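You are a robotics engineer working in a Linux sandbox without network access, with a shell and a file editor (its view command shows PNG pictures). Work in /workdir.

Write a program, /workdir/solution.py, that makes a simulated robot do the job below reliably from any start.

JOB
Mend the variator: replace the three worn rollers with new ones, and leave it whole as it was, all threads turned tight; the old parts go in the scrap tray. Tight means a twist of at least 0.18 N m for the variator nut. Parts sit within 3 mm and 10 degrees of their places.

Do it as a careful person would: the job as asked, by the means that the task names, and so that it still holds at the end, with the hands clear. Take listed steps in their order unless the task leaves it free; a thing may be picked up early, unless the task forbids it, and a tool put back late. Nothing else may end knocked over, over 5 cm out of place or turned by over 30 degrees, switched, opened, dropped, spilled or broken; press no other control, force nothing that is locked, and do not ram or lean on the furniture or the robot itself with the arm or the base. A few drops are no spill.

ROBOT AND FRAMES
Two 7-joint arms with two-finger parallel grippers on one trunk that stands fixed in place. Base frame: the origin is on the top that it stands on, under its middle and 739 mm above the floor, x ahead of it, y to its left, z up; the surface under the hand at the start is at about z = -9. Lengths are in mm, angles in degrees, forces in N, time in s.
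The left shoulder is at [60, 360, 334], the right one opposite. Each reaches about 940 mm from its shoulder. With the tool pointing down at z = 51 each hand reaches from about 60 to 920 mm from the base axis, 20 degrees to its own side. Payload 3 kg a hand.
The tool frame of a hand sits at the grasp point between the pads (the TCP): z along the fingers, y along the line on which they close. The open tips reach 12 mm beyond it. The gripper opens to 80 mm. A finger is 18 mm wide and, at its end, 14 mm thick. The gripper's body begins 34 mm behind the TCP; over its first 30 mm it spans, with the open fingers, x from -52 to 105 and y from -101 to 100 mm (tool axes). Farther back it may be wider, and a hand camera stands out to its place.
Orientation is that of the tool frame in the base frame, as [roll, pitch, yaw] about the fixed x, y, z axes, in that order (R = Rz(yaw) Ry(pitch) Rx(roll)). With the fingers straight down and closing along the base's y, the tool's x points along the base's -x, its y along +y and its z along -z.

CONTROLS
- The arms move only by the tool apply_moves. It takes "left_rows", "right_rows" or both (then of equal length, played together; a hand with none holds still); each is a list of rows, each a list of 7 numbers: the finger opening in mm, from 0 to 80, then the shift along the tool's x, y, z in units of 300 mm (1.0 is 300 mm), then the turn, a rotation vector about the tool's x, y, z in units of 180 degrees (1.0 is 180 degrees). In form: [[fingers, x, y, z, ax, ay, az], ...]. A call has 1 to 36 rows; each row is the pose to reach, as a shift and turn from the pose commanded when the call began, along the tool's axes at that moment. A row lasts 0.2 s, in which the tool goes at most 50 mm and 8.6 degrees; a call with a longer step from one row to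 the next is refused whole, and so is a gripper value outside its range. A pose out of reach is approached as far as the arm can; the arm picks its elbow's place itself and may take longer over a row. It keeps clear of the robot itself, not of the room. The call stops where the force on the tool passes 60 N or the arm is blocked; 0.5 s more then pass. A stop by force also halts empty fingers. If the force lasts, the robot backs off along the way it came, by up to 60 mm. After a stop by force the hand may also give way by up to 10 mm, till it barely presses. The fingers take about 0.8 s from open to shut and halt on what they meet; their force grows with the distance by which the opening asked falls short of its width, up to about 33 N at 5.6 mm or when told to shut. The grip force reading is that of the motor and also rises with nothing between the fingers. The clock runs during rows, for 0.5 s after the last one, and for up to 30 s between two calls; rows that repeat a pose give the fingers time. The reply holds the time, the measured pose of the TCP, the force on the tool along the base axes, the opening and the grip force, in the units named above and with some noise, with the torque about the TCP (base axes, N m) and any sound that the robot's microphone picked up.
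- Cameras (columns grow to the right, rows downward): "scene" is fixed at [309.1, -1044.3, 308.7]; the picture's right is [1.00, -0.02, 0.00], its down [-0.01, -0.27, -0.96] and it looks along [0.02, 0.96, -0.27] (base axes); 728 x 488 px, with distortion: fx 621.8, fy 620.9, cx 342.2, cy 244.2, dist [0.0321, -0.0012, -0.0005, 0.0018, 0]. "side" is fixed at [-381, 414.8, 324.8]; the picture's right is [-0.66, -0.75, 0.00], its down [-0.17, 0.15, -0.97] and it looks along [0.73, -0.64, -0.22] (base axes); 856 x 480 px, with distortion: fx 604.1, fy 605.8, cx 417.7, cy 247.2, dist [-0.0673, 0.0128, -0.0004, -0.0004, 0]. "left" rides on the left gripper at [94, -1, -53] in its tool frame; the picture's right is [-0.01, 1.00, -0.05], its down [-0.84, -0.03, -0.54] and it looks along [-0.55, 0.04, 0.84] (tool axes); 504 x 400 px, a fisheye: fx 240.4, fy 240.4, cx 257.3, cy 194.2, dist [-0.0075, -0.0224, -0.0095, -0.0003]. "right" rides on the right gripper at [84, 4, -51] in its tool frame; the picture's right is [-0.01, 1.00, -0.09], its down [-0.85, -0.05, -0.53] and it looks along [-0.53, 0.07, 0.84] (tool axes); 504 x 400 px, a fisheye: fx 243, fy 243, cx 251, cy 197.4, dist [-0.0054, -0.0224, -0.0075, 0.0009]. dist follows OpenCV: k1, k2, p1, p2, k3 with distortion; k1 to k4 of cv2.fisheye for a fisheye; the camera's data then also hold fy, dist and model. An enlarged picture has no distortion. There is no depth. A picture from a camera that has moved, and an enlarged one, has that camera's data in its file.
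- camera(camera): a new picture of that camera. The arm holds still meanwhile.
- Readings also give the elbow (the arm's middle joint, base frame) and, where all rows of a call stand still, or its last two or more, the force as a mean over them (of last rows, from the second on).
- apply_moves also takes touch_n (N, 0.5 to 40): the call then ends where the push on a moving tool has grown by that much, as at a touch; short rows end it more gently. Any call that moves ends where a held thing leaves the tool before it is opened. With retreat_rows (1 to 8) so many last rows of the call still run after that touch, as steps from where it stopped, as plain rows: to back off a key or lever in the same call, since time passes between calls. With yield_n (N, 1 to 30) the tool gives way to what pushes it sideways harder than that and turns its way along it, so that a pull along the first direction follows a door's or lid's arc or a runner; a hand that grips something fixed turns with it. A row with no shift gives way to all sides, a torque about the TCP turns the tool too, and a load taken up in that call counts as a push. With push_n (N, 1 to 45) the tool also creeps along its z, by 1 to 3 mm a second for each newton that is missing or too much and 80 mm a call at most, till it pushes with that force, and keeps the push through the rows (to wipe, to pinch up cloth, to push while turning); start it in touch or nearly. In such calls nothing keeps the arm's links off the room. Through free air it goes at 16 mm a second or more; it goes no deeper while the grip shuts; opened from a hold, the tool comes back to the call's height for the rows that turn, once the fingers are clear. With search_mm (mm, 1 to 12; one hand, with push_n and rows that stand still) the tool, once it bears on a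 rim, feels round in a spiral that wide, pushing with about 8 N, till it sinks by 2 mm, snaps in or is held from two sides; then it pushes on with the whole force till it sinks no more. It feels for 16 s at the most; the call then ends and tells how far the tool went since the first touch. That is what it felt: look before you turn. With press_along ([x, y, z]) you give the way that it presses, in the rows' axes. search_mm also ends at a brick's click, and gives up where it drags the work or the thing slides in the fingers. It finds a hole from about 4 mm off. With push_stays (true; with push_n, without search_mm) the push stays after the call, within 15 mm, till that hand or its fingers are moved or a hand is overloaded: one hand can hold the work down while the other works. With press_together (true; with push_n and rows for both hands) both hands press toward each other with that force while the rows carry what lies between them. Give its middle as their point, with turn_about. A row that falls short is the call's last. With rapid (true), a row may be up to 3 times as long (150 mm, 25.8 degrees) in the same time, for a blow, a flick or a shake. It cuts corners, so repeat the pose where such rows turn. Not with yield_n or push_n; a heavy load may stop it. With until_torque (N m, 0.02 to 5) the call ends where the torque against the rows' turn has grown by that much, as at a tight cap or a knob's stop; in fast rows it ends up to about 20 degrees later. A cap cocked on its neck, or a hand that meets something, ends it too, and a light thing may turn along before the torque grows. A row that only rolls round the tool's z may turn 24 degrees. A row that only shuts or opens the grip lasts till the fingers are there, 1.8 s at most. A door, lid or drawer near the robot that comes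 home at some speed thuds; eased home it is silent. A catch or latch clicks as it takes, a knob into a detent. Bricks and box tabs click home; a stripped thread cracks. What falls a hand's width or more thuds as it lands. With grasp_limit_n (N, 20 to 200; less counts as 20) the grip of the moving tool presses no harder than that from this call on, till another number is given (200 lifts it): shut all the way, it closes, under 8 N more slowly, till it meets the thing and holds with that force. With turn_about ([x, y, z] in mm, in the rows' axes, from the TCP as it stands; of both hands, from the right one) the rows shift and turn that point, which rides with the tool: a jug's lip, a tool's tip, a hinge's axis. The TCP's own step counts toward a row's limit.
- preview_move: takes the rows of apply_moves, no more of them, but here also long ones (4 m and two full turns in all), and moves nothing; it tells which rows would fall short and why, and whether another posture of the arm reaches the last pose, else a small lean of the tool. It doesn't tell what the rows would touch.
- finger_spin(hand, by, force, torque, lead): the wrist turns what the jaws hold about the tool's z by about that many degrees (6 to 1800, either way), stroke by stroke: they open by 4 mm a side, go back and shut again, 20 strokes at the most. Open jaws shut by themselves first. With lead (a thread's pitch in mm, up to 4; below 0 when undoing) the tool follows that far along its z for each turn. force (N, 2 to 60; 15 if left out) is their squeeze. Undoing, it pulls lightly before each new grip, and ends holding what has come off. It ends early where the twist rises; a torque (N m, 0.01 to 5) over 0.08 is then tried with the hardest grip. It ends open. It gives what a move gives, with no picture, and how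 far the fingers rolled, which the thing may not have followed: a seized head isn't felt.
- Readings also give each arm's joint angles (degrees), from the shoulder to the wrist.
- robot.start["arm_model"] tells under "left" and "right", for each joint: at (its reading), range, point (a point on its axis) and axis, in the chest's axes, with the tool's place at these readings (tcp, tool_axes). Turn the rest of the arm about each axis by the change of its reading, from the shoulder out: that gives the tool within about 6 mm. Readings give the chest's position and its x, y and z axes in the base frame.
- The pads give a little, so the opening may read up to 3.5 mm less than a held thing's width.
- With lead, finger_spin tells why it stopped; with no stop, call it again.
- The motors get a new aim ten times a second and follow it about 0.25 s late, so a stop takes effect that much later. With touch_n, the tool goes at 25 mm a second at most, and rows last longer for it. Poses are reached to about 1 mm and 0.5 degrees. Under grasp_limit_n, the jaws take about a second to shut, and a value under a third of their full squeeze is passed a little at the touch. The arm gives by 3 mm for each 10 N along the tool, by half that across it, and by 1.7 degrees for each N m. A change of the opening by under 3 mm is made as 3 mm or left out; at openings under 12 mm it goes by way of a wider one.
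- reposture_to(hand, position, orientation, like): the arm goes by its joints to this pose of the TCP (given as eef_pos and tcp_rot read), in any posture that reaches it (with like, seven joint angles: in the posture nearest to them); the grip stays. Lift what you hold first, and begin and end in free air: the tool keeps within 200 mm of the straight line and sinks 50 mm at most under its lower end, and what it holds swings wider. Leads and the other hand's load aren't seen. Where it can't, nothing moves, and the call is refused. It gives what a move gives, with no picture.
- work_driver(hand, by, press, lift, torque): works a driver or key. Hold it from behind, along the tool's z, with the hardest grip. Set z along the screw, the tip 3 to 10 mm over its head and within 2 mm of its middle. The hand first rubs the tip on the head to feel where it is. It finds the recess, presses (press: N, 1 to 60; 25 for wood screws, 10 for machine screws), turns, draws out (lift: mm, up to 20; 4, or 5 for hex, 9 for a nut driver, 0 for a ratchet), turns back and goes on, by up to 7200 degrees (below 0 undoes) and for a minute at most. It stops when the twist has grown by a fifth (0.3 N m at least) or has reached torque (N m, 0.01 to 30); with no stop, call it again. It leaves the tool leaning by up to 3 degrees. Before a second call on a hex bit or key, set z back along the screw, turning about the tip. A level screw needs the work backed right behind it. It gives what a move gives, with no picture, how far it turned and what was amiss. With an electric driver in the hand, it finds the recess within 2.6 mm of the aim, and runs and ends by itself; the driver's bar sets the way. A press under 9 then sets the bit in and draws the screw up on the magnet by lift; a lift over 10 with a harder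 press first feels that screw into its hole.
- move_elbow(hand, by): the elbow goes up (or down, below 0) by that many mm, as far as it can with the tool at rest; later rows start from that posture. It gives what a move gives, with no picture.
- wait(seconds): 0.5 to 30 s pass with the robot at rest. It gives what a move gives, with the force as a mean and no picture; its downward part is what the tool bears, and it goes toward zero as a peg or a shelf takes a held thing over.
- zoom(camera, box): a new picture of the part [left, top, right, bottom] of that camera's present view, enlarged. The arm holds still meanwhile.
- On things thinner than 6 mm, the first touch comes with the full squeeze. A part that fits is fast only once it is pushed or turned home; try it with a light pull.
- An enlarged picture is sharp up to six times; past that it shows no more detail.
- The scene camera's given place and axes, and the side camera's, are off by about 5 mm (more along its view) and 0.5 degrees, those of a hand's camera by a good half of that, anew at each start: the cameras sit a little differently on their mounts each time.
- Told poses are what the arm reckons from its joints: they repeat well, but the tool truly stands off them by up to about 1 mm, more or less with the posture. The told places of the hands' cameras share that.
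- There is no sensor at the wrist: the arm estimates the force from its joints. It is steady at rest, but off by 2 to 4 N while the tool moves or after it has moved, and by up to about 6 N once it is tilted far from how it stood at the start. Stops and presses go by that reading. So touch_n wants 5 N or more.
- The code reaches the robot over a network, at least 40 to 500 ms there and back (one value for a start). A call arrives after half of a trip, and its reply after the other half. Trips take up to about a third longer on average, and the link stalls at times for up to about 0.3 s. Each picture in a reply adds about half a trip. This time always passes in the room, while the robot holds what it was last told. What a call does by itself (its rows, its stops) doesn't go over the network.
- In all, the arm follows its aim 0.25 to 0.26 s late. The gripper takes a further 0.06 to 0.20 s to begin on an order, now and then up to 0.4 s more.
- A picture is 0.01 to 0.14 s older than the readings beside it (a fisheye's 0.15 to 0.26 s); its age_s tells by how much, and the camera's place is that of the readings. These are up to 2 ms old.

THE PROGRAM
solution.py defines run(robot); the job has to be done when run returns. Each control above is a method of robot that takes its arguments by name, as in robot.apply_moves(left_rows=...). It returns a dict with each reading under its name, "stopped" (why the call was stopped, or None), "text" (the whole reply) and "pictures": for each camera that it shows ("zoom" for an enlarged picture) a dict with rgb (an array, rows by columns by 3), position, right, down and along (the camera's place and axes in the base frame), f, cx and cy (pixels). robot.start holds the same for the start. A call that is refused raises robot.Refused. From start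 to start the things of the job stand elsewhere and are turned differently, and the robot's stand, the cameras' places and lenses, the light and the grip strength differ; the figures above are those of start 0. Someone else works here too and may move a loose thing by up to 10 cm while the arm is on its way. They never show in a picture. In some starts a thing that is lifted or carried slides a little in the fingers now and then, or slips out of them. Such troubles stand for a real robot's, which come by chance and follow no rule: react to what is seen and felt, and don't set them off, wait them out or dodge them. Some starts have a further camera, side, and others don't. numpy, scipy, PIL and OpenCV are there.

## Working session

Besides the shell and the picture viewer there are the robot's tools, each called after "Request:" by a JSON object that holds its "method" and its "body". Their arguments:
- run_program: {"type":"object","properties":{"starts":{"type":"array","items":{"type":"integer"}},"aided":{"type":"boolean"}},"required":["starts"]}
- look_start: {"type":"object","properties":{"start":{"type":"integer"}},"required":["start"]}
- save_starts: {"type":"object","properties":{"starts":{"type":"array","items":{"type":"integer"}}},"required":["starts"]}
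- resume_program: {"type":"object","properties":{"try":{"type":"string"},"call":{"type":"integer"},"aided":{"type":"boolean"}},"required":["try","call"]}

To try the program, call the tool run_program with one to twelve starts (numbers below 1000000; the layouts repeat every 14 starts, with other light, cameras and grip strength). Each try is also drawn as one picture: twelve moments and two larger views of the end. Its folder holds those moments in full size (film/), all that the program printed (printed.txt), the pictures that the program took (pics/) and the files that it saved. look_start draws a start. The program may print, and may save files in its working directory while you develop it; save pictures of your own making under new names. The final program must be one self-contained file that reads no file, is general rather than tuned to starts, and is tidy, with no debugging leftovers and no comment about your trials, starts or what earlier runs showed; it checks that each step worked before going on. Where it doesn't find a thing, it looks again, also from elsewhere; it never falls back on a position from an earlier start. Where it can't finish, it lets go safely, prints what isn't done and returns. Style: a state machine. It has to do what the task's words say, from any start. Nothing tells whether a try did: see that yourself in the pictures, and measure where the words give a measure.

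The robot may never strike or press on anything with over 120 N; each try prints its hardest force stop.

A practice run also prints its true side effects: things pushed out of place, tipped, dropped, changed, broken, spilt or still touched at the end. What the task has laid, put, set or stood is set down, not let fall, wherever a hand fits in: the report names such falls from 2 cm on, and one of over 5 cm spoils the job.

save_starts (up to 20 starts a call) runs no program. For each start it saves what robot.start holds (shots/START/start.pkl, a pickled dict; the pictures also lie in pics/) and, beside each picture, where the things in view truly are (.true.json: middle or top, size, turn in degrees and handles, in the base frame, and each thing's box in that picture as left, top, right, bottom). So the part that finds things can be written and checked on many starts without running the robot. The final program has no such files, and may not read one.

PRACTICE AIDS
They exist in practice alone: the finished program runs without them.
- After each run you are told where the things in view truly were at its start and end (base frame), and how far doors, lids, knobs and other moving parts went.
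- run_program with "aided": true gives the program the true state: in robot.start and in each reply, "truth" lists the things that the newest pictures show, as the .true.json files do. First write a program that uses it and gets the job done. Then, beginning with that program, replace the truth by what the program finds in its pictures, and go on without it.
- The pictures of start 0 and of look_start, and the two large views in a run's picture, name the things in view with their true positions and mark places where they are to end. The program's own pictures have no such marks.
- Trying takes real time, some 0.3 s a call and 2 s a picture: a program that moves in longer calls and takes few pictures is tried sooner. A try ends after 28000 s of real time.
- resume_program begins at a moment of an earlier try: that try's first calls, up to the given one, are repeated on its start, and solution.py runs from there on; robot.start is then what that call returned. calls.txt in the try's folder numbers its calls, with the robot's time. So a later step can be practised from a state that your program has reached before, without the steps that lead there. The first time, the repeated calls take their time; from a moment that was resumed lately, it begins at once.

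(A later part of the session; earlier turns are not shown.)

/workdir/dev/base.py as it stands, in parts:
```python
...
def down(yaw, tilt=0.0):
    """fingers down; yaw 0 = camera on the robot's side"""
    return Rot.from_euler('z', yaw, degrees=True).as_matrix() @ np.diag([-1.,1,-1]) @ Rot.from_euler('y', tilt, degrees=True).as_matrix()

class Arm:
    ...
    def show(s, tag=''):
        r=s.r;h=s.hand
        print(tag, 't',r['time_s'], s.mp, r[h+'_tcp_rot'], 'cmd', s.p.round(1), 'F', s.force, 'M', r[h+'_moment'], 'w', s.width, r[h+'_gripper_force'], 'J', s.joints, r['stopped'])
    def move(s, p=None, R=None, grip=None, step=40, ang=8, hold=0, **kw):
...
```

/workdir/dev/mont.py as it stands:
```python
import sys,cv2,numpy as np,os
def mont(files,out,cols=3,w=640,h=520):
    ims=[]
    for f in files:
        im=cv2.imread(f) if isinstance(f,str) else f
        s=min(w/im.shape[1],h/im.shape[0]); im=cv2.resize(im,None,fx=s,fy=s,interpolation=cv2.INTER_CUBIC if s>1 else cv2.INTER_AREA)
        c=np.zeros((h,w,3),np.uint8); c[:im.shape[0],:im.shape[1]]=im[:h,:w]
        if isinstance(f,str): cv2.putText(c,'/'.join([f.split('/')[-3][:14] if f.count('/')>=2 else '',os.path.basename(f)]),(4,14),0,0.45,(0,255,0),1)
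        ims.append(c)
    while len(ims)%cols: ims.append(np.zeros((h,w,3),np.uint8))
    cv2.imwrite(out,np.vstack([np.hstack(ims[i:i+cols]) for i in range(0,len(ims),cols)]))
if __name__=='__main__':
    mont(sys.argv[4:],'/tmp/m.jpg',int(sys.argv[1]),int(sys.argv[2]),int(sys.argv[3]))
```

View /tmp/m.jpg

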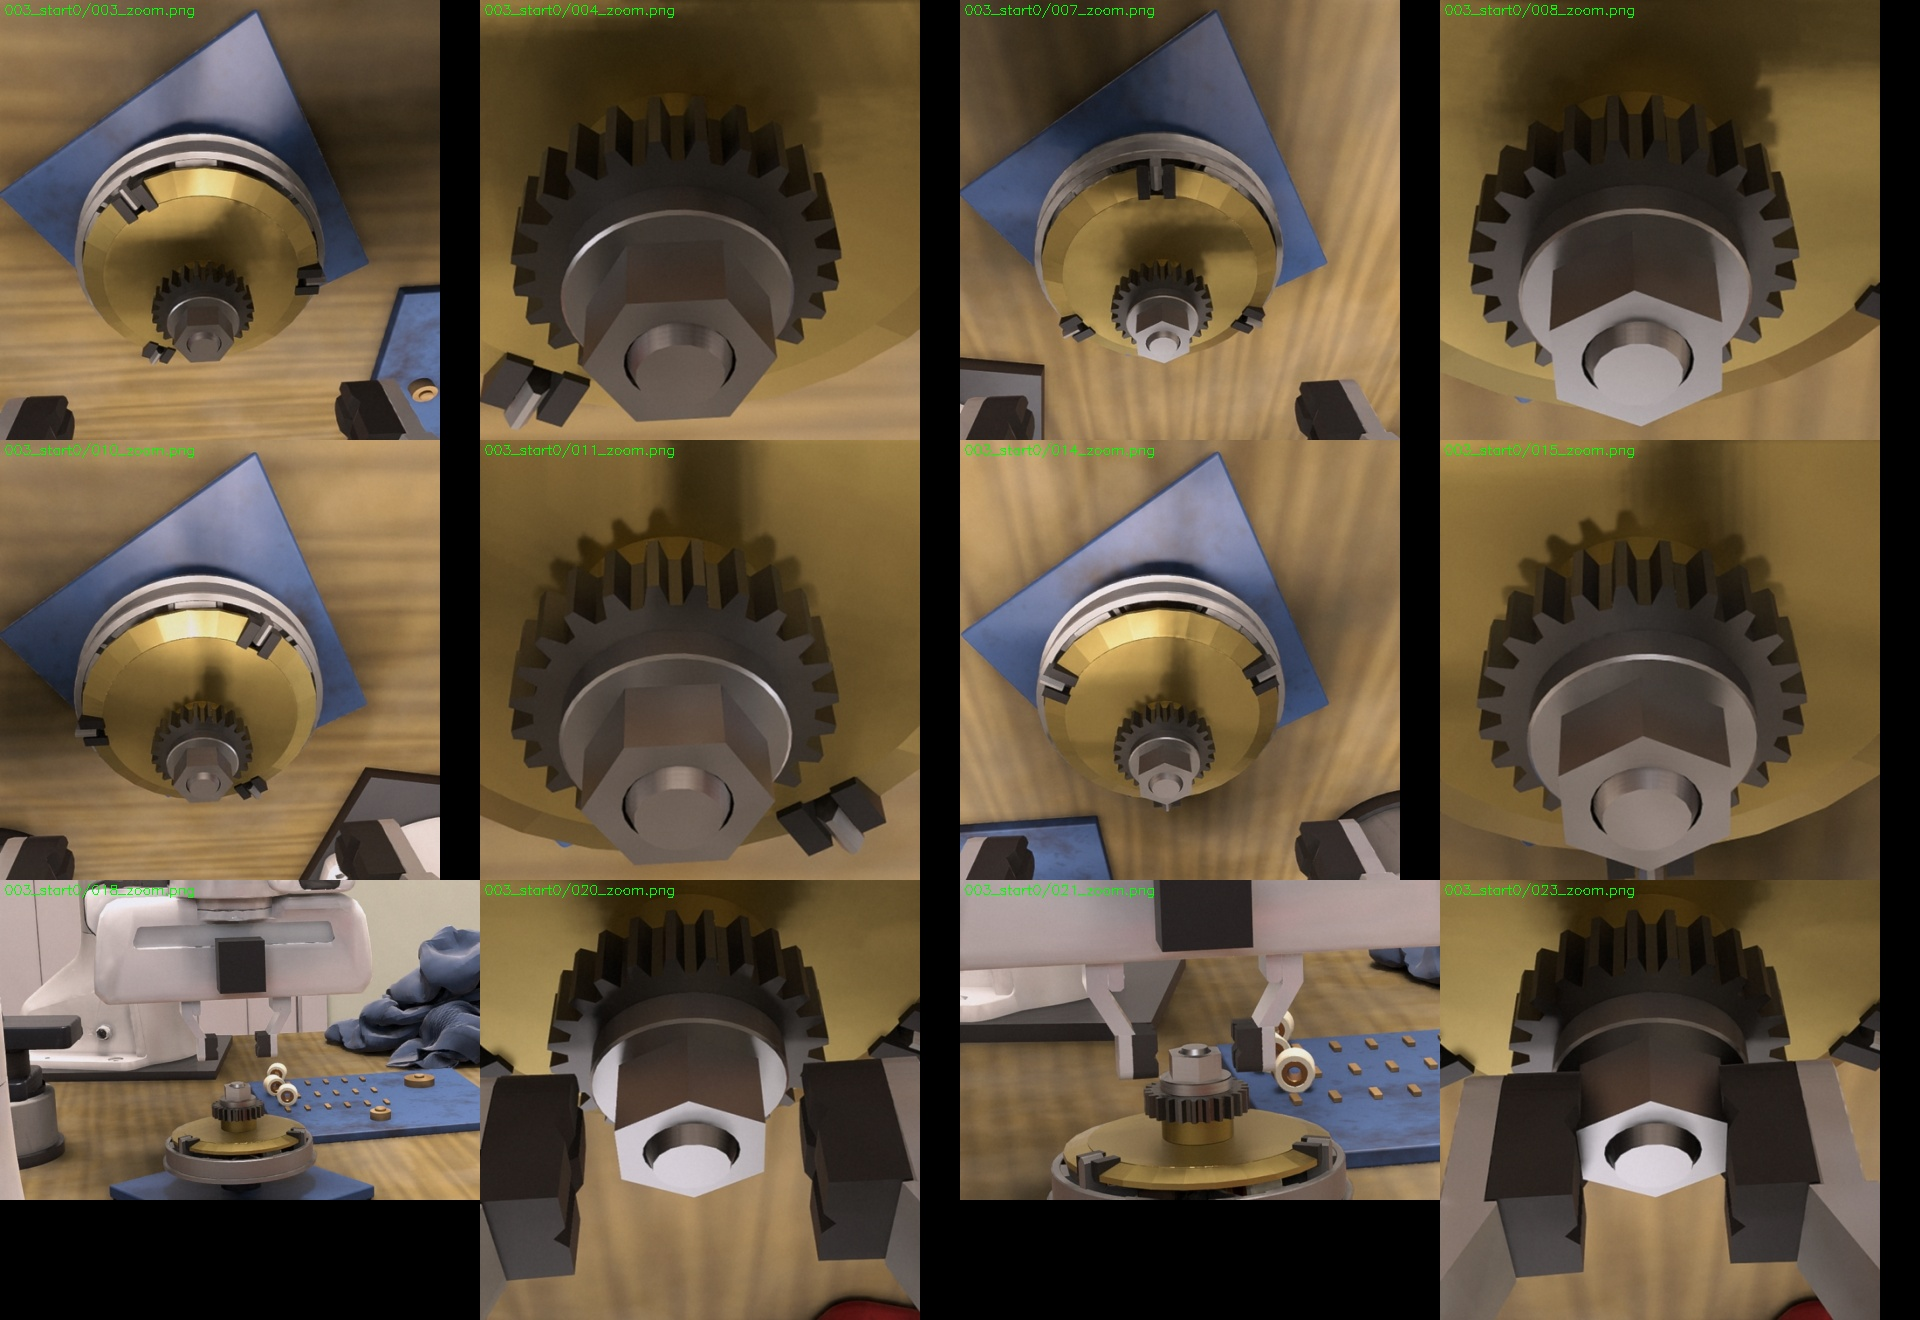

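```bash
cd /workdir; cat > dev/vis0.py <<'E'
import numpy as np, cv2, pickle, json
def project(c,P):
    d=np.asarray(P,float)-c['position']
    x,y,z=d@c['right'],d@c['down'],d@c['along']
    return np.stack([c['cx']+c['f']*x/z,c['cy']+c.get('fy',c['f'])*y/z],-1)
def ortho(c,cx,cy,z,yaw,half,res):
    g=np.arange(-half,half,res); U,V=np.meshgrid(g,-g); a=np.radians(yaw)
    P=np.stack([cx+U*np.cos(a)-V*np.sin(a),cy+U*np.sin(a)+V*np.cos(a),np.full_like(U,z)],-1)
    q=project(c,P).astype(np.float32)
    return cv2.remap(c['rgb'],q[...,0],q[...,1],cv2.INTER_CUBIC)[...,::-1].copy()
def grid(im,half,res,step):
    for g in np.arange(-(half//step)*step,half,step):
        k=int(round((g+half)/res))
        cv2.putText(im,str(int(g)),(k-8,12),0,0.35,(0,255,0)); cv2.putText(im,str(int(-g)),(0,k+4),0,0.35,(0,255,0))
        for g2 in np.arange(-(half//step)*step,half,step):
            cv2.circle(im,(k,int(round((g2+half)/res))),1,(0,255,0),-1)
    return im
E
python3 -c "
import sys; sys.path.insert(0,'dev')
from vis0 import *
p=pickle.load(open('runs/002_start0/pics.pkl','rb'))
c=p[4]['zoom']
cv2.imwrite('/tmp/m.jpg',grid(ortho(c,329,138,1,-76,130,0.3),130,0.3,20))
"; cat runs/003_start0/calls.txt | tail -4
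cat dev/base.py > solution.py; cat >> solution.py <<'E'
def short(r):
    return ' | '.join(l for l in r['text'].split('\n') if not l.startswith(('right_','chest','left_elbow','left_joint','time_s')))
def run(robot):
    L, Rr = Arm(robot,'left'), Arm(robot,'right')
    pics=[]
    def zoom(c,b):
        r=robot.zoom(camera=c,box=b); pics.append((r['pictures']['zoom'],L.mp,L.mR,L.width)); return r
    def tr(r,*names):
        for t in r['truth']:
            if any(n in t['name'] for n in names): print('   TRUTH',t['name'],t.get('centre'),t.get('yaw'),t.get('tilt'),t.get('foot_top_z'))
    def B(u,v): return np.array([329+0.242*u+0.970*v,138-0.970*u+0.242*v])
    x,y=222.8,-126.8
    L.grip=0
    R=down(-107)
    def park(name,uv,z,w):
        L.move([x,y,L.p[2]+10],step=3); L.move([x,y,150],step=8,hold=1); L.show('lifted '+name)
        L.move([*B(*uv),150],R); L.move([*B(*uv),z+25]); 
        tr(zoom('left',[200,230,310,340] if name!='plate' else [120,120,390,380]),name)
        L.move([*B(*uv),z+3],step=10)
        L.move([*B(*uv),z-4],step=0.7,touch_n=6); L.show('touch')
        L.move(grip=w,hold=3); L.move([*B(*uv),z+30],R,step=10,hold=2)
        tr(zoom('left',[195,160,315,280] if name!='plate' else [140,80,380,320]),name,'pulley')
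        L.move([*B(*uv),150])
    def take(name,z,w):
        L.move([x,y,150],R,grip=80); L.move([x,y,112],hold=2)
        zoom('left',[140,60,380,300]); zoom('left',[205,175,305,275])
        L.move(grip=w); L.move([x,y,z+4],step=8)
        L.move([x,y,z-5],step=0.7,touch_n=6); L.show('tips touch '+name)
        L.move([x,y,z],R,hold=2)
        L.move(grip=0,hold=3); L.show('grip '+name)
        zoom('left',[200,230,310,340])
    park('nut',(70,-75),12.5,32)
    take('washer',67+12.7,38); park('washer',(75,-45+80),11.7,38)
    take('gear',58+13,50); park('gear',(-40,-230+400),-9+13,50)
    take('plate',62.5,40); park('plate',(170,70),-9+20.5,40)
    L.move([x,y,150],R,grip=80)
    for dy in (90,0,-90):
        L.move([x,y,112],down(-107+dy),hold=2); r=zoom('left',[160,80,350,270])
    tr(r,'roller','pulley','plate','gear','washer','nut')
    zoom('scene',[225,215,325,290]); zoom('side',[375,275,475,345])
    for dy,t in ((0,15),(0,32)):
        Rv=down(-107+dy,t); along=Rv@np.array([-.55,.04,.84]); 
        L.move(np.array([x,y,40])-along*170-Rv@np.array([94,-1,-53]),Rv,hold=2); r=zoom('left',[167,104,347,284])
    pickle.dump(pics,open('pics.pkl','wb'))
E
```

```text
23 166.6 s finger_spin
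24 166.8 s zoom
25 184.2 s finger_spin
26 184.4 s zoom
```

View /tmp/m.jpg

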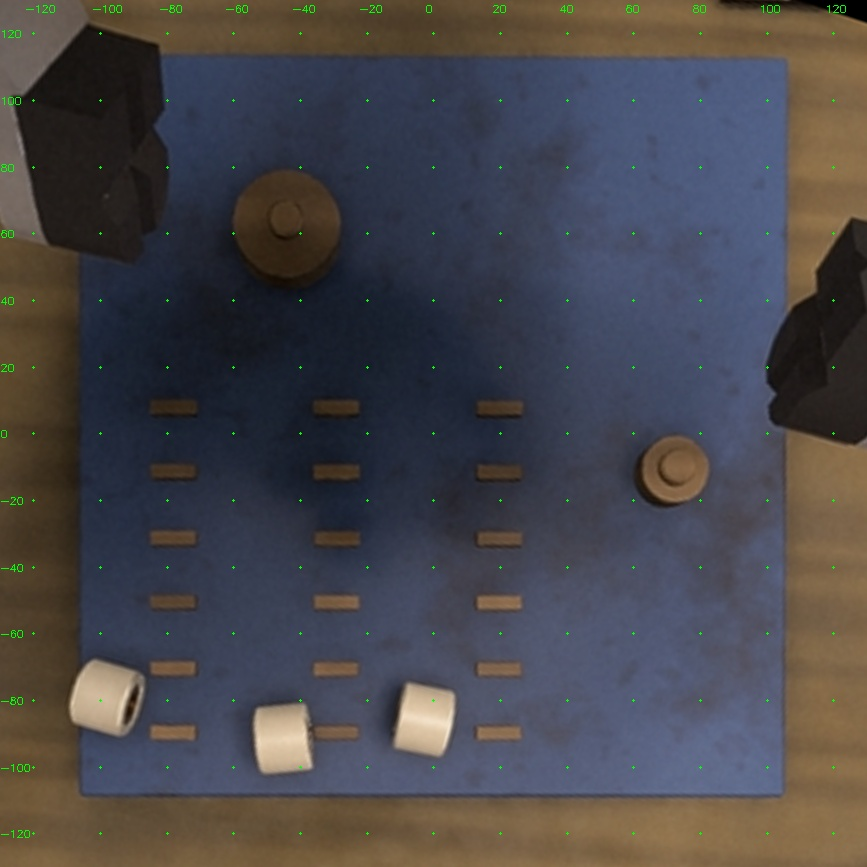

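```bash
cd /workdir; sed -i "s/park('washer',(75,-45+80)/park('washer',(40,35)/; s/park('gear',(-40,-230+400),-9+13,50)/park('gear',(70,80),-1+13,50)/; s/park('plate',(170,70)/park('plate',(170,0)/" solution.py; grep -n "park('" solution.py
```

```text
69:    park('nut',(70,-75),12.5,32)
70:    take('washer',67+12.7,38); park('washer',(40,35),11.7,38)
71:    take('gear',58+13,50); park('gear',(70,80),-1+13,50)
72:    take('plate',62.5,40); park('plate',(170,0),-9+20.5,40)
```

Request:
{"method": "resume_program", "body": {"try": "runs/003_start0", "call": 26, "aided": true}}

```text
start 0: the program ran to its end; ended at 317 s after 87 calls; force stops 0; side effects: none; picture: runs/004_start0/film.png
truly, at the start (base frame, mm): variator pulley middle [221.0, -129.0, 37.0], turned -48.0 degrees; cream roller middle [242.0, -152.0, 35.0], turned -48.0 degrees; cream roller middle [243.0, 121.0, 9.0], turned -177.0 degrees; cream roller middle [227.0, 211.0, 9.0], turned -3.0 degrees; cream roller middle [228.0, 159.0, 9.0], turned -160.0 degrees; ramp plate middle [221.0, -129.0, 50.0], turned -48.0 degrees; starter gear middle [221.0, -129.0, 63.0], turned -48.0 degrees; thick washer middle [221.0, -129.0, 69.0], turned -48.0 degrees; variator nut middle [221.0, -129.0, 76.0], turned -48.0 degrees; worn roller middle [211.0, -159.0, 35.0], turned -108.0 degrees; scrap tray top [370.0, -458.0, -6.0], turned -103.0 degrees; red towel middle [646.0, -456.0, 11.0], its own corners [[659.0, -456.0, -8.0], [536.0, -414.0, -6.0], [621.0, -529.0, -5.0], [717.0, -460.0, -9.0]], 20% lying open; variator leaflet middle [610.0, -95.0, 118.0], turned -78.0 degrees; scrap tray middle [370.0, -458.0, 7.0], turned -103.0 degrees; black rag middle [530.0, 188.0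, 8.0], its own corners [[580.0, 234.0, 3.0], [536.0, 219.0, -9.0], [564.0, 198.0, 15.0], [577.0, 185.0, -9.0]], 23% lying open; blue roller board middle [329.0, 138.0, 0.0], turned -76.0 degrees
truly, at the end (base frame, mm): variator pulley middle [223.0, -127.0, 37.0], turned -47.0 degrees; cream roller middle [244.0, -150.0, 35.0], turned -47.0 degrees; cream roller middle [243.0, 121.0, 9.0], turned -177.0 degrees; cream roller middle [232.0, -97.0, 35.0], turned 73.0 degrees; cream roller middle [227.0, 211.0, 9.0], turned -3.0 degrees; cream roller middle [192.0, -134.0, 35.0], turned -167.0 degrees; cream roller middle [228.0, 159.0, 9.0], turned -160.0 degrees; ramp plate middle [370.0, -27.0, -1.0], turned -47.0 degrees; starter gear middle [424.0, 89.0, 4.0], turned -47.0 degrees; thick washer middle [372.0, 107.0, 2.0], turned -47.0 degrees; variator nut middle [274.0, 52.0, 4.0], turned -77.0 degrees; worn roller middle [201.0, -103.0, 35.0], turned 133.0 degrees; worn roller middle [213.0, -157.0, 35.0], turned -107.0 degrees; worn roller middle [254.0, -120.0, 35.0], turned 13.0 degrees; scrap tray top [370.0, -458.0, -6.0], turned -103.0 degrees; red towel middle [646.0, -456.0, 11.0], its own corners [[659.0, -456.0, -8.0], [536.0, -414.0, -6.0], [621.0, -529.0, -5.0], [717.0, -460.0, -9.0]], 20% lying open
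0, 139.1, 51.8, 19.7, -108.0] stopped in row 8 (left hand): the force on the tool changed by as much as was asked; the commanded pose now lies on the row's line, as far along as the tool got
   TRUTH variator pulley [222.0, -127.0, 37.0] -47.0 0 [-9.0, 83.0]
   TRUTH starter gear [424.0, 89.0, 4.0] -47.0 0 [-1.0, 8.0]
tips touch plate t 277.3 [ 221.7 -127.4   60.5] [-180.0, 0.0, 73.0] cmd [ 221.7 -127.4   60.5] F [0.7 1.7 0.4] M [-0.17, 0.1, -0.01] w 40.0 0.1 J [110.4, 29.7, -34.8, 131.7, 36.9, 28.1, -61.2] stopped in row 13 (left hand): the force on the tool changed by as much as was asked; the commanded pose now lies on the row's line, as far along as the tool got
grip plate t 280.3 [ 222.9 -126.5   62.4] [-180.0, 0.0, 73.0] cmd [ 222.8 -126.8   62.5] F [-0.9  0.7 -1.1] M [-0.1, -0.05, -0.1] w 26.4 33.2 J [110.4, 29.3, -35.1, 131.9, 36.6, 28.3, -61.2] None
lifted plate t 285.0 [ 223.2 -125.9  149.7] [-180.0, 0.0, 73.0] cmd [ 222.8 -126.8  150. ] F [-0.4  0.3 -3. ] M [-0.03, -0.01, -0.17] w 26.4 33.3 J [120.5, 16.7, -47.9, 134.3, 21.2, 36.2, -50.5] None
   TRUTH ramp plate [370.0, -27.0, 24.0] -47.0 0 [15.0, 32.0]
touch t 291.9 [370.4 -26.9  11. ] [180.0, 0.1, 73.0] cmd [370.4 -26.9  11. ] F [ 1.   0.8 -0.2] M [-0.16, 0.08, -0.04] w 26.4 33.0 J [87.3, 35.6, -29.6, 131.8, 47.2, 23.2, -89.3] stopped in row 9 (left hand): the force on the tool changed by as much as was asked; the commanded pose now lies on the row's line, as far along as the tool got
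   TRUTH variator pulley [223.0, -127.0, 37.0] -47.0 0 [-9.0, 83.0]
   TRUTH ramp plate [370.0, -27.0, -1.0] -47.0 0 [-9.0, 7.0]
   TRUTH variator pulley [223.0, -127.0, 37.0] -47.0 0 [-9.0, 83.0]
   TRUTH cream roller [244.0, -150.0, 35.0] -47.0 90 [26.0, 45.0]
   TRUTH cream roller [243.0, 121.0, 9.0] -177.0 90 [-1.0, 19.0]
   TRUTH cream roller [232.0, -97.0, 35.0] 73.0 90 [25.0, 45.0]
   TRUTH cream roller [227.0, 211.0, 9.0] -3.0 90 [-1.0, 19.0]
   TRUTH cream roller [192.0, -134.0, 35.0] -167.0 90 [26.0, 45.0]
   TRUTH cream roller [228.0, 159.0, 9.0] -160.0 90 [-1.0, 19.0]
   TRUTH ramp plate [370.0, -27.0, -1.0] -47.0 0 [-9.0, 7.0]
   TRUTH starter gear [424.0, 89.0, 4.0] -47.0 0 [-1.0, 8.0]
   TRUTH thick washer [372.0, 107.0, 2.0] -47.0 0 [-1.0, 4.0]
   TRUTH variator nut [274.0, 52.0, 4.0] -77.0 0 [-1.0, 9.0]
   TRUTH worn roller [201.0, -103.0, 35.0] 133.0 90 [26.0, 45.0]
   TRUTH worn roller [213.0, -157.0, 35.0] -107.0 90 [26.0, 45.0]
   TRUTH worn roller [254.0, -120.0, 35.0] 13.0 90 [26.0, 45.0]
```

```bash
cd /workdir; grep -v TRUTH runs/004_start0/printed.txt | sed 's/ J \[.*\] / /; s/stopped in row.*/STOP/' | head -14; P=runs/004_start0/pics; F=($(ls $P/*zoom.png)); echo ${#F[@]}; python3 dev/mont.py 6 320 320 ${F[@]:0:17}; cp /tmp/m.jpg /tmp/m1.jpg;  python3 dev/mont.py 3 640 560 ${F[17]} ${F[18]} ${F[@]:20:4}
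```

```text
lifted nut t 188.0 [ 222.8 -126.4  149.8] [-179.7, 0.0, -117.1] cmd [ 222.8 -126.8  150. ] F [-0.2  0.6 -1.1] M [-0.1, -0.02, -0.09] w 17.7 33.7 None
touch t 198.5 [273.8  52.   13.2] [180.0, 0.0, 73.2] cmd [273.8  52.   13.2] F [ 0.6  0.3 -0.4] M [-0.15, 0.08, 0.0] w 17.7 32.7 STOP
tips touch washer t 214.4 [ 221.6 -127.    79. ] [179.9, 0.0, 73.0] cmd [ 221.6 -127.    79. ] F [-0.9  1.3  0.8] M [-0.15, -0.01, 0.12] w 37.5 0.1 STOP
grip washer t 217.3 [ 222.7 -126.2   80.2] [179.9, 0.0, 73.0] cmd [ 222.8 -126.8   79.7] F [-0.5  0.1  2.1] M [-0.11, 0.04, 0.06] w 25.7 33.1 None
lifted washer t 221.5 [ 222.7 -126.3  149.9] [179.9, 0.0, 73.0] cmd [ 222.8 -126.8  150. ] F [ 0.5  1.7 -1.8] M [-0.1, 0.12, -0.08] w 25.7 33.1 None
touch t 229.2 [373.6 107.5  12.6] [180.0, -0.1, 72.9] cmd [373.6 107.5  12.6] F [ 0.2  2.1 -0.6] M [-0.11, 0.08, 0.01] w 25.7 33.1 STOP
tips touch gear t 246.7 [ 222.5 -126.7   66.5] [-179.9, -0.1, 72.9] cmd [ 222.8 -126.8   66. ] F [ 0.3  1.4 -0.2] M [-0.08, 0.03, 0.03] w 49.9 0.0 None
grip gear t 249.9 [ 222.2 -126.2   71. ] [-179.9, -0.1, 72.9] cmd [ 222.8 -126.8   71. ] F [-0.8  2.3 -0.1] M [-0.2, 0.05, 0.01] w 37.5 32.7 None
lifted gear t 254.3 [ 222.1 -126.4  149.9] [-179.9, -0.1, 72.9] cmd [ 222.8 -126.8  150. ] F [ 0.   1.5 -1.3] M [-0.08, 0.03, -0.03] w 37.5 33.1 None
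touch t 261.7 [424.   89.8  11.9] [-179.9, 0.0, 72.9] cmd [424.   89.8  11.9] F [ 0.   1.6 -1.4] M [-0.02, 0.05, 0.0] w 37.5 32.6 STOP
tips touch plate t 277.3 [ 221.7 -127.4   60.5] [-180.0, 0.0, 73.0] cmd [ 221.7 -127.4   60.5] F [0.7 1.7 0.4] M [-0.17, 0.1, -0.01] w 40.0 0.1 STOP
grip plate t 280.3 [ 222.9 -126.5   62.4] [-180.0, 0.0, 73.0] cmd [ 222.8 -126.8   62.5] F [-0.9  0.7 -1.1] M [-0.1, -0.05, -0.1] w 26.4 33.2 None
lifted plate t 285.0 [ 223.2 -125.9  149.7] [-180.0, 0.0, 73.0] cmd [ 222.8 -126.8  150. ] F [-0.4  0.3 -3. ] M [-0.03, -0.01, -0.17] w 26.4 33.3 None
touch t 291.9 [370.4 -26.9  11. ] [180.0, 0.1, 73.0] cmd [370.4 -26.9  11. ] F [ 1.   0.8 -0.2] M [-0.16, 0.08, -0.04] w 26.4 33.0 STOP
25
```

View /tmp/m1.jpg

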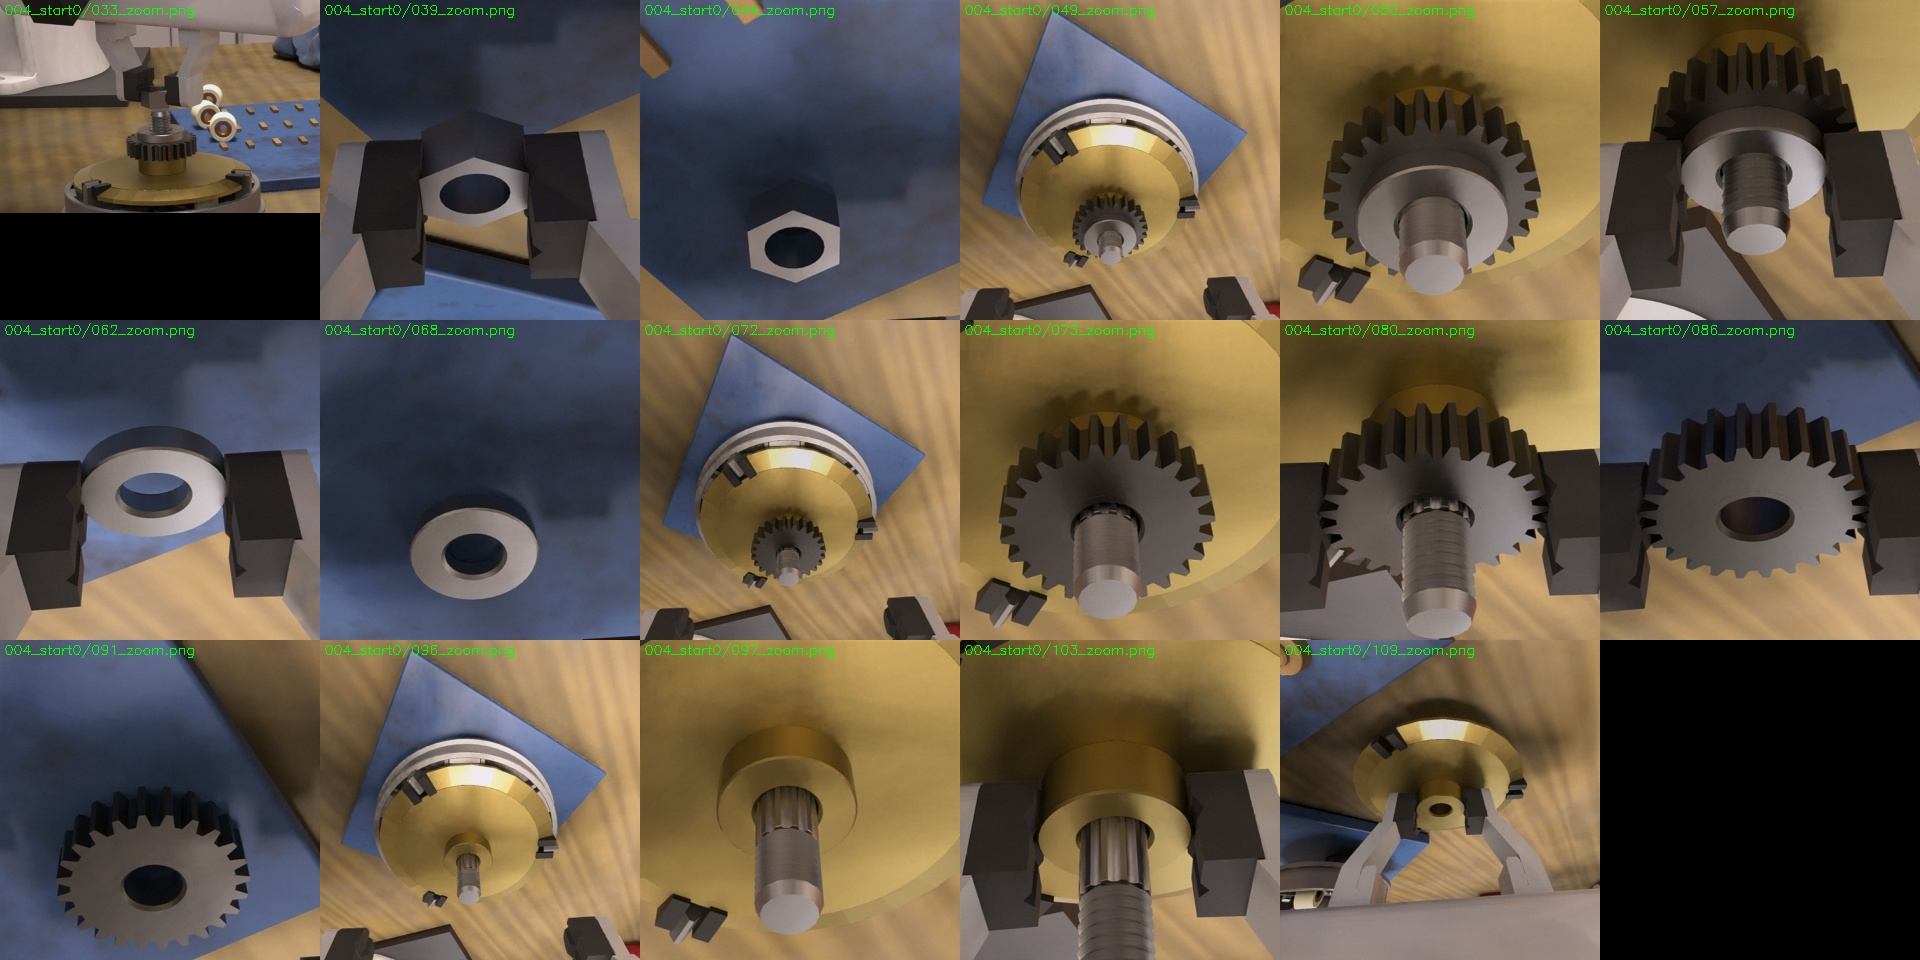

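View /tmp/m.jpg

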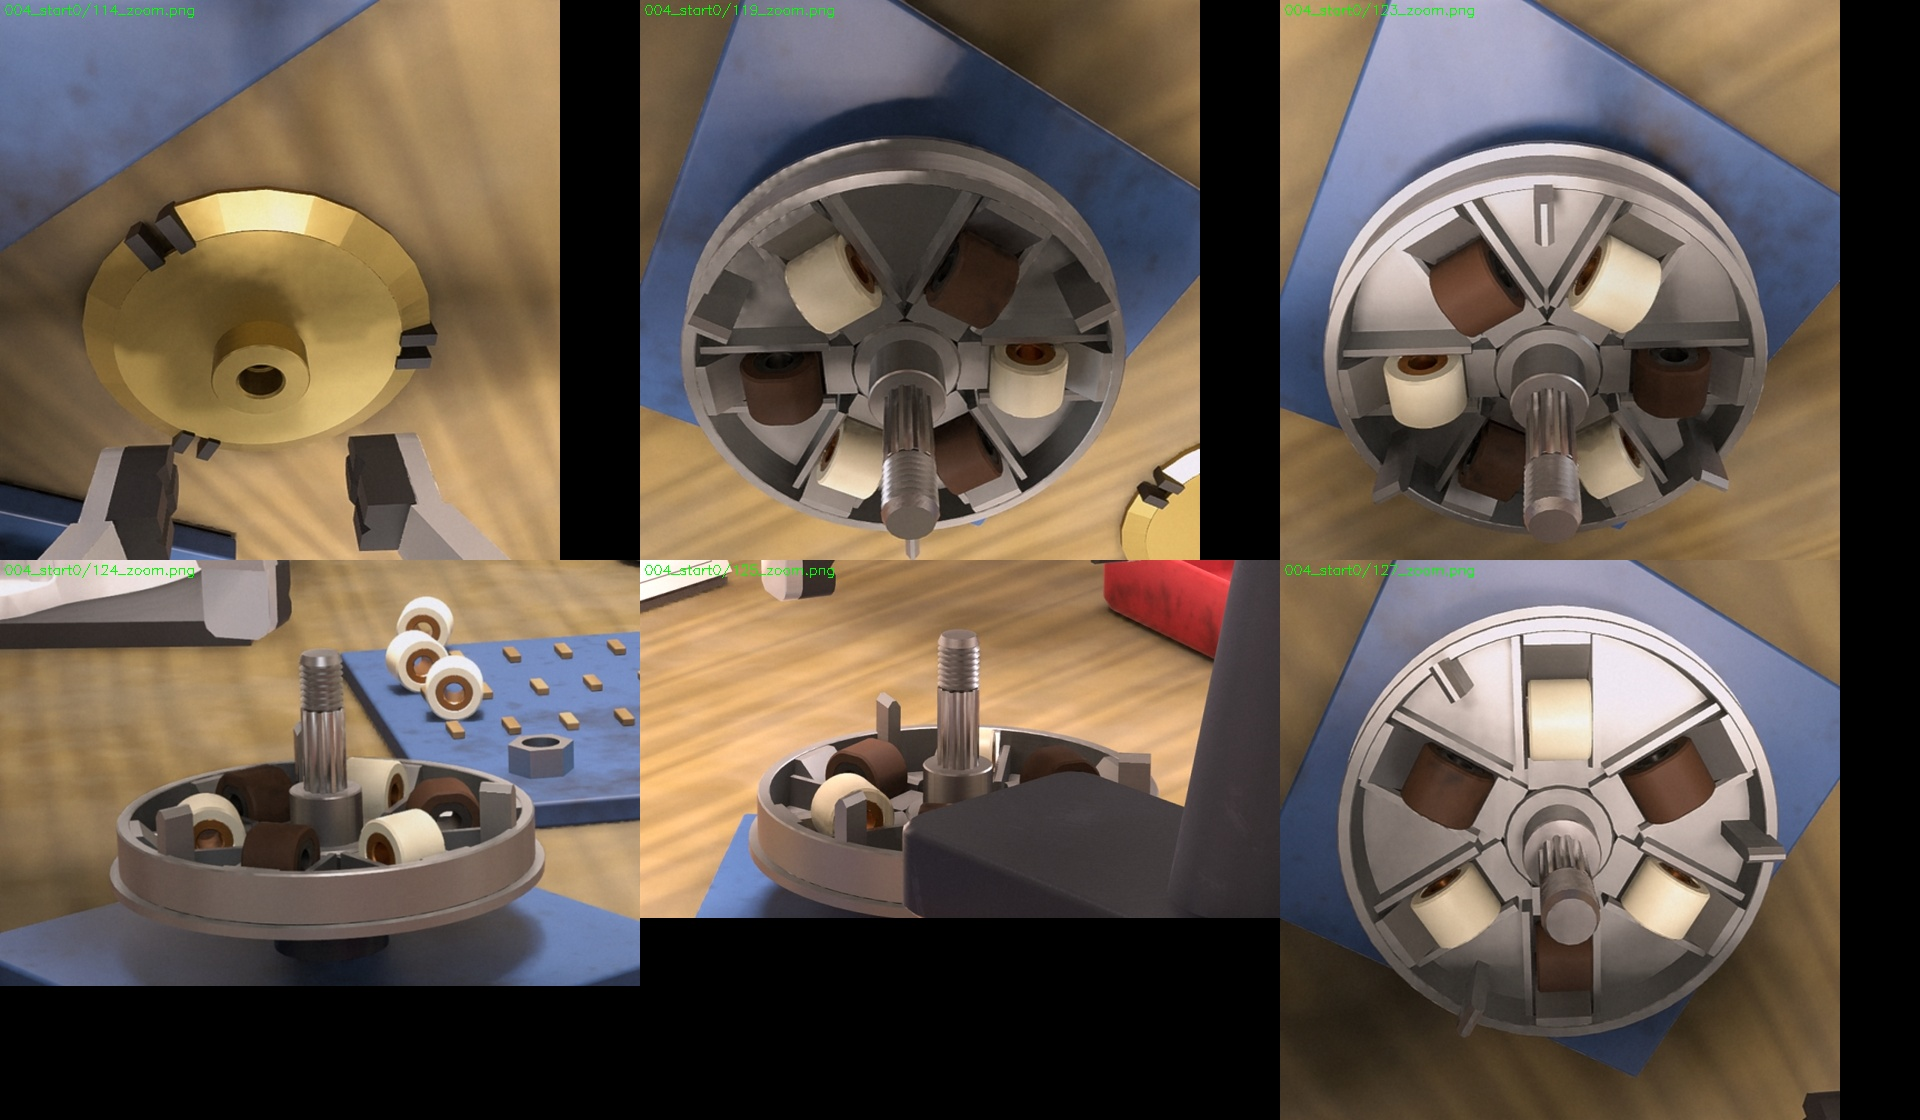

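```bash
cd /workdir
cat > /tmp/a.py <<'E'
import sys; sys.path.insert(0,'dev')
from vis0 import *
from scipy.optimize import least_squares
from scipy.spatial.transform import Rotation as Rot
A=pickle.load(open('runs/003_start0/pics.pkl','rb')); B=pickle.load(open('runs/004_start0/pics.pkl','rb'))
for L in (A,B):
  for i,(c,p,R,w) in enumerate(L):
    print(i,c['rgb'].shape,c['f'],c['cx'],c['cy'],p,(R.T@(c['position']-p)).round(2),(R.T@c['along']).round(4),w)
E
python3 /tmp/a.py
```

```text
0 (504, 504, 3) 398.4 244.6 288.4 [ 220.9 -129.   115. ] [ 92.69  -0.52 -53.54] [-0.5482  0.0374  0.8355] 80.0
1 (504, 504, 3) 1284.4 265.0 77.5 [ 220.9 -129.   115. ] [ 92.67  -0.42 -53.44] [-0.5481  0.0375  0.8355] 80.0
2 (504, 504, 3) 398.4 244.6 288.4 [ 220.9 -129.3  115.2] [ 93.14  -0.68 -53.06] [-0.5441  0.0395  0.8381] 80.0
3 (504, 504, 3) 1284.4 265.0 77.5 [ 220.9 -129.3  115.2] [ 93.14  -0.68 -53.06] [-0.5442  0.0396  0.8381] 80.0
4 (504, 504, 3) 398.4 244.6 288.4 [ 220.9 -129.   115.1] [ 93.07  -0.5  -53.34] [-0.5443  0.0355  0.8381] 80.0
5 (504, 504, 3) 1284.4 265.0 77.5 [ 220.9 -129.   115.1] [ 93.09  -0.6  -53.34] [-0.5442  0.0357  0.8382] 80.0
6 (504, 504, 3) 398.4 244.6 288.4 [ 221.4 -129.1  115. ] [ 92.88  -0.61 -53.4 ] [-0.5473  0.035   0.8362] 80.0
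7 (504, 504, 3) 1284.4 265.0 77.5 [ 221.4 -129.1  115. ] [ 92.88  -0.61 -53.4 ] [-0.5473  0.0354  0.8362] 80.0
8 (485, 728, 3) 1885.4 567.5 346.1 [ 221.6 -128.8  114.7] [-912.93 -111.81 -193.61] [0.9371 0.2277 0.2648] 29.4
9 (504, 504, 3) 888.1 262.5 -133.4 [ 221.  -128.5   85.2] [ 92.88  -0.73 -53.4 ] [-0.5456  0.0389  0.8372] 29.4
10 (485, 728, 3) 3764.8 770.9 328.5 [ 221.  -128.5   85.2] [-913.92 -106.61 -223.13] [0.9382 0.2228 0.2648] 29.4
11 (504, 504, 3) 888.1 262.5 -133.4 [ 220.9 -128.5   85.3] [ 92.9   -0.83 -53.3 ] [-0.5456  0.039   0.8373] 17.7
12 (485, 728, 3) 3764.8 770.9 328.5 [ 221.3 -127.4   89.2] [ 771.26 -507.52 -210.16] [-0.8635  0.4343  0.2565] 28.8
13 (485, 728, 3) 3764.8 770.9 328.5 [ 222.2 -127.2   93.9] [ 776.45 -496.26 -213.56] [-0.8669  0.4224  0.2649] 28.8
14 (485, 728, 3) 3764.8 770.9 328.5 [ 222.8 -126.8  100.1] [ 777.46 -495.87 -206.01] [-0.8673  0.4224  0.2634] 17.7
0 (504, 504, 3) 888.1 262.5 -133.4 [273.5  52.4  37.4] [ 92.98  -0.17 -53.74] [-0.5448  0.0364  0.8378] 17.7
1 (504, 504, 3) 942.1 262.0 140.6 [273.1  52.4  42.5] [ 93.1   -0.53 -53.04] [-0.5448  0.0377  0.8377] 31.9
2 (504, 504, 3) 398.4 244.6 288.4 [ 221.3 -126.9  112.1] [ 93.11  -0.45 -53.2 ] [-0.5435  0.038   0.8385] 79.7
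3 (504, 504, 3) 1146.1 263.9 94.6 [ 221.3 -126.9  112.1] [ 93.14  -0.36 -53.2 ] [-0.5435  0.038   0.8385] 79.7
4 (504, 504, 3) 888.1 262.5 -133.4 [ 222.7 -126.2   80.2] [ 93.01  -0.42 -53.4 ] [-0.544   0.0375  0.8382] 25.7
5 (504, 504, 3) 888.1 262.5 -133.4 [373.9 107.9  36.4] [ 92.75  -0.5  -53.6 ] [-0.5437  0.0371  0.8384] 25.7
6 (504, 504, 3) 942.1 262.0 140.6 [372.5 107.2  41.2] [ 93.36  -0.86 -53.24] [-0.5445  0.0374  0.838 ] 37.5
7 (504, 504, 3) 398.4 244.6 288.4 [ 222.9 -125.8  112.6] [ 93.19  -0.49 -53.24] [-0.5448  0.0377  0.8377] 80.0
8 (504, 504, 3) 1146.1 263.9 94.6 [ 222.9 -125.8  112.6] [ 93.19  -0.49 -53.24] [-0.5447  0.0377  0.8378] 80.0
9 (504, 504, 3) 888.1 262.5 -133.4 [ 222.2 -126.2   71. ] [ 92.91  -0.4  -53.14] [-0.5447  0.0379  0.8379] 37.5
10 (504, 504, 3) 888.1 262.5 -133.4 [423.3  90.   36.7] [ 93.02  -1.09 -53.7 ] [-0.5434  0.038   0.8386] 37.5
11 (504, 504, 3) 942.1 262.0 140.6 [422.8  89.4  41.8] [ 93.1   -0.46 -53.24] [-0.5447  0.0382  0.8378] 50.5
12 (504, 504, 3) 398.4 244.6 288.4 [ 221.9 -126.7  112.4] [ 93.04  -0.42 -53.1 ] [-0.5446  0.0379  0.8378] 80.0
13 (504, 504, 3) 1146.1 263.9 94.6 [ 221.9 -126.7  112.4] [ 93.04  -0.42 -53.1 ] [-0.5446  0.0378  0.8379] 80.0
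14 (504, 504, 3) 888.1 262.5 -133.4 [ 222.9 -126.5   62.4] [ 92.92  -0.49 -53.2 ] [-0.5443  0.0372  0.8381] 26.4
15 (504, 504, 3) 278.9 258.5 127.7 [370.3 -26.9  36.1] [ 93.09  -0.89 -53.46] [-0.5434  0.0369  0.8386] 26.4
16 (504, 504, 3) 406.3 244.8 236.7 [370.1 -26.6  41.7] [ 92.96  -0.74 -53.26] [-0.5433  0.0377  0.8386] 39.4
17 (504, 504, 3) 549.6 258.7 308.3 [ 223.  -126.5  112.2] [ 93.13  -0.68 -53.26] [-0.5467  0.0396  0.8364] 79.4
18 (504, 504, 3) 549.6 258.7 308.3 [ 223.2 -126.7  111.9] [ 92.82  -0.79 -53.08] [-0.5445  0.039   0.8379] 79.4
19 (504, 504, 3) 549.6 258.7 308.3 [ 223.3 -126.5  112.1] [ 92.72  -0.56 -52.98] [-0.545   0.0356  0.8378] 79.4
20 (485, 728, 3) 4017.4 798.2 188.8 [ 223.3 -126.5  112.1] [ 351.07  851.92 -198.35] [-0.2633 -0.9268  0.2679] 79.4
21 (479, 856, 3) 4131.2 377.8 -189.5 [ 223.3 -126.5  112.1] [-735.41 -341.72 -214.08] [0.8884 0.3993 0.2266] 79.4
22 (504, 504, 3) 606.1 252.8 252.5 [ 209.9 -146.8  126.1] [ 92.83  -0.53 -53.43] [-0.5437  0.038   0.8384] 79.4
23 (504, 504, 3) 606.1 252.8 252.5 [ 207.3 -158.7  121.3] [ 93.07  -0.72 -53.1 ] [-0.5443  0.0383  0.8379] 79.4
```

```bash
cd /workdir; cat > /tmp/a.py <<'E'
import sys; sys.path.insert(0,'dev')
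from vis0 import *
from mont import mont
A=pickle.load(open('runs/003_start0/pics.pkl','rb')); B=pickle.load(open('runs/004_start0/pics.pkl','rb'))
P2=pickle.load(open('runs/002_start0/pics.pkl','rb'))
def section(c,x,y,res=0.09,h=62,z0=-12,z1=90):
    d=np.array([x,y,0])-c['position']; d[2]=0; d/=np.linalg.norm(d); t=np.array([d[1],-d[0],0])
    U,Z=np.meshgrid(np.arange(-h,h,res),np.arange(z1,z0,-res))
    P=np.array([x,y,0])+U[...,None]*t+Z[...,None]*np.array([0,0,1.])
    q=project(c,P).astype(np.float32)
    im=cv2.remap(c['rgb'],q[...,0],q[...,1],cv2.INTER_CUBIC)[...,::-1].copy()
    im=(255*(im/255.)**0.7).astype(np.uint8)
    for u in range(-60,61,5):
        for z in range(-10,91,5):
            cv2.circle(im,(int(round((u+h)/res)),int(round((z1-z)/res))),1,(0,255,0),-1)
        cv2.putText(im,str(u),(int((u+h)/res)-8,12),0,0.4,(0,255,0))
    for z in range(-10,91,5): cv2.putText(im,str(z),(0,int((z1-z)/res)+4),0,0.4,(0,255,0))
    return im
# scene camera is offset: find its apparent axis
a=section(P2[2]['zoom'],221+4.6,-129,0.13); b=section(B[20][0],222.8+4.6,-127,0.13)
cv2.imwrite('/tmp/m.jpg',np.hstack([a,b]))
cv2.imwrite('/tmp/m1.jpg',np.hstack([grid(ortho(B[23][0],222.8,-126.8,z,-47,60,0.13),60,0.13,5) for z in (35,)]+[grid(ortho(P2[-1]['zoom'],221,-129,48,-48,60,0.13),60,0.13,5)]))
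E
python3 /tmp/a.py
```

```text
(no output)
```

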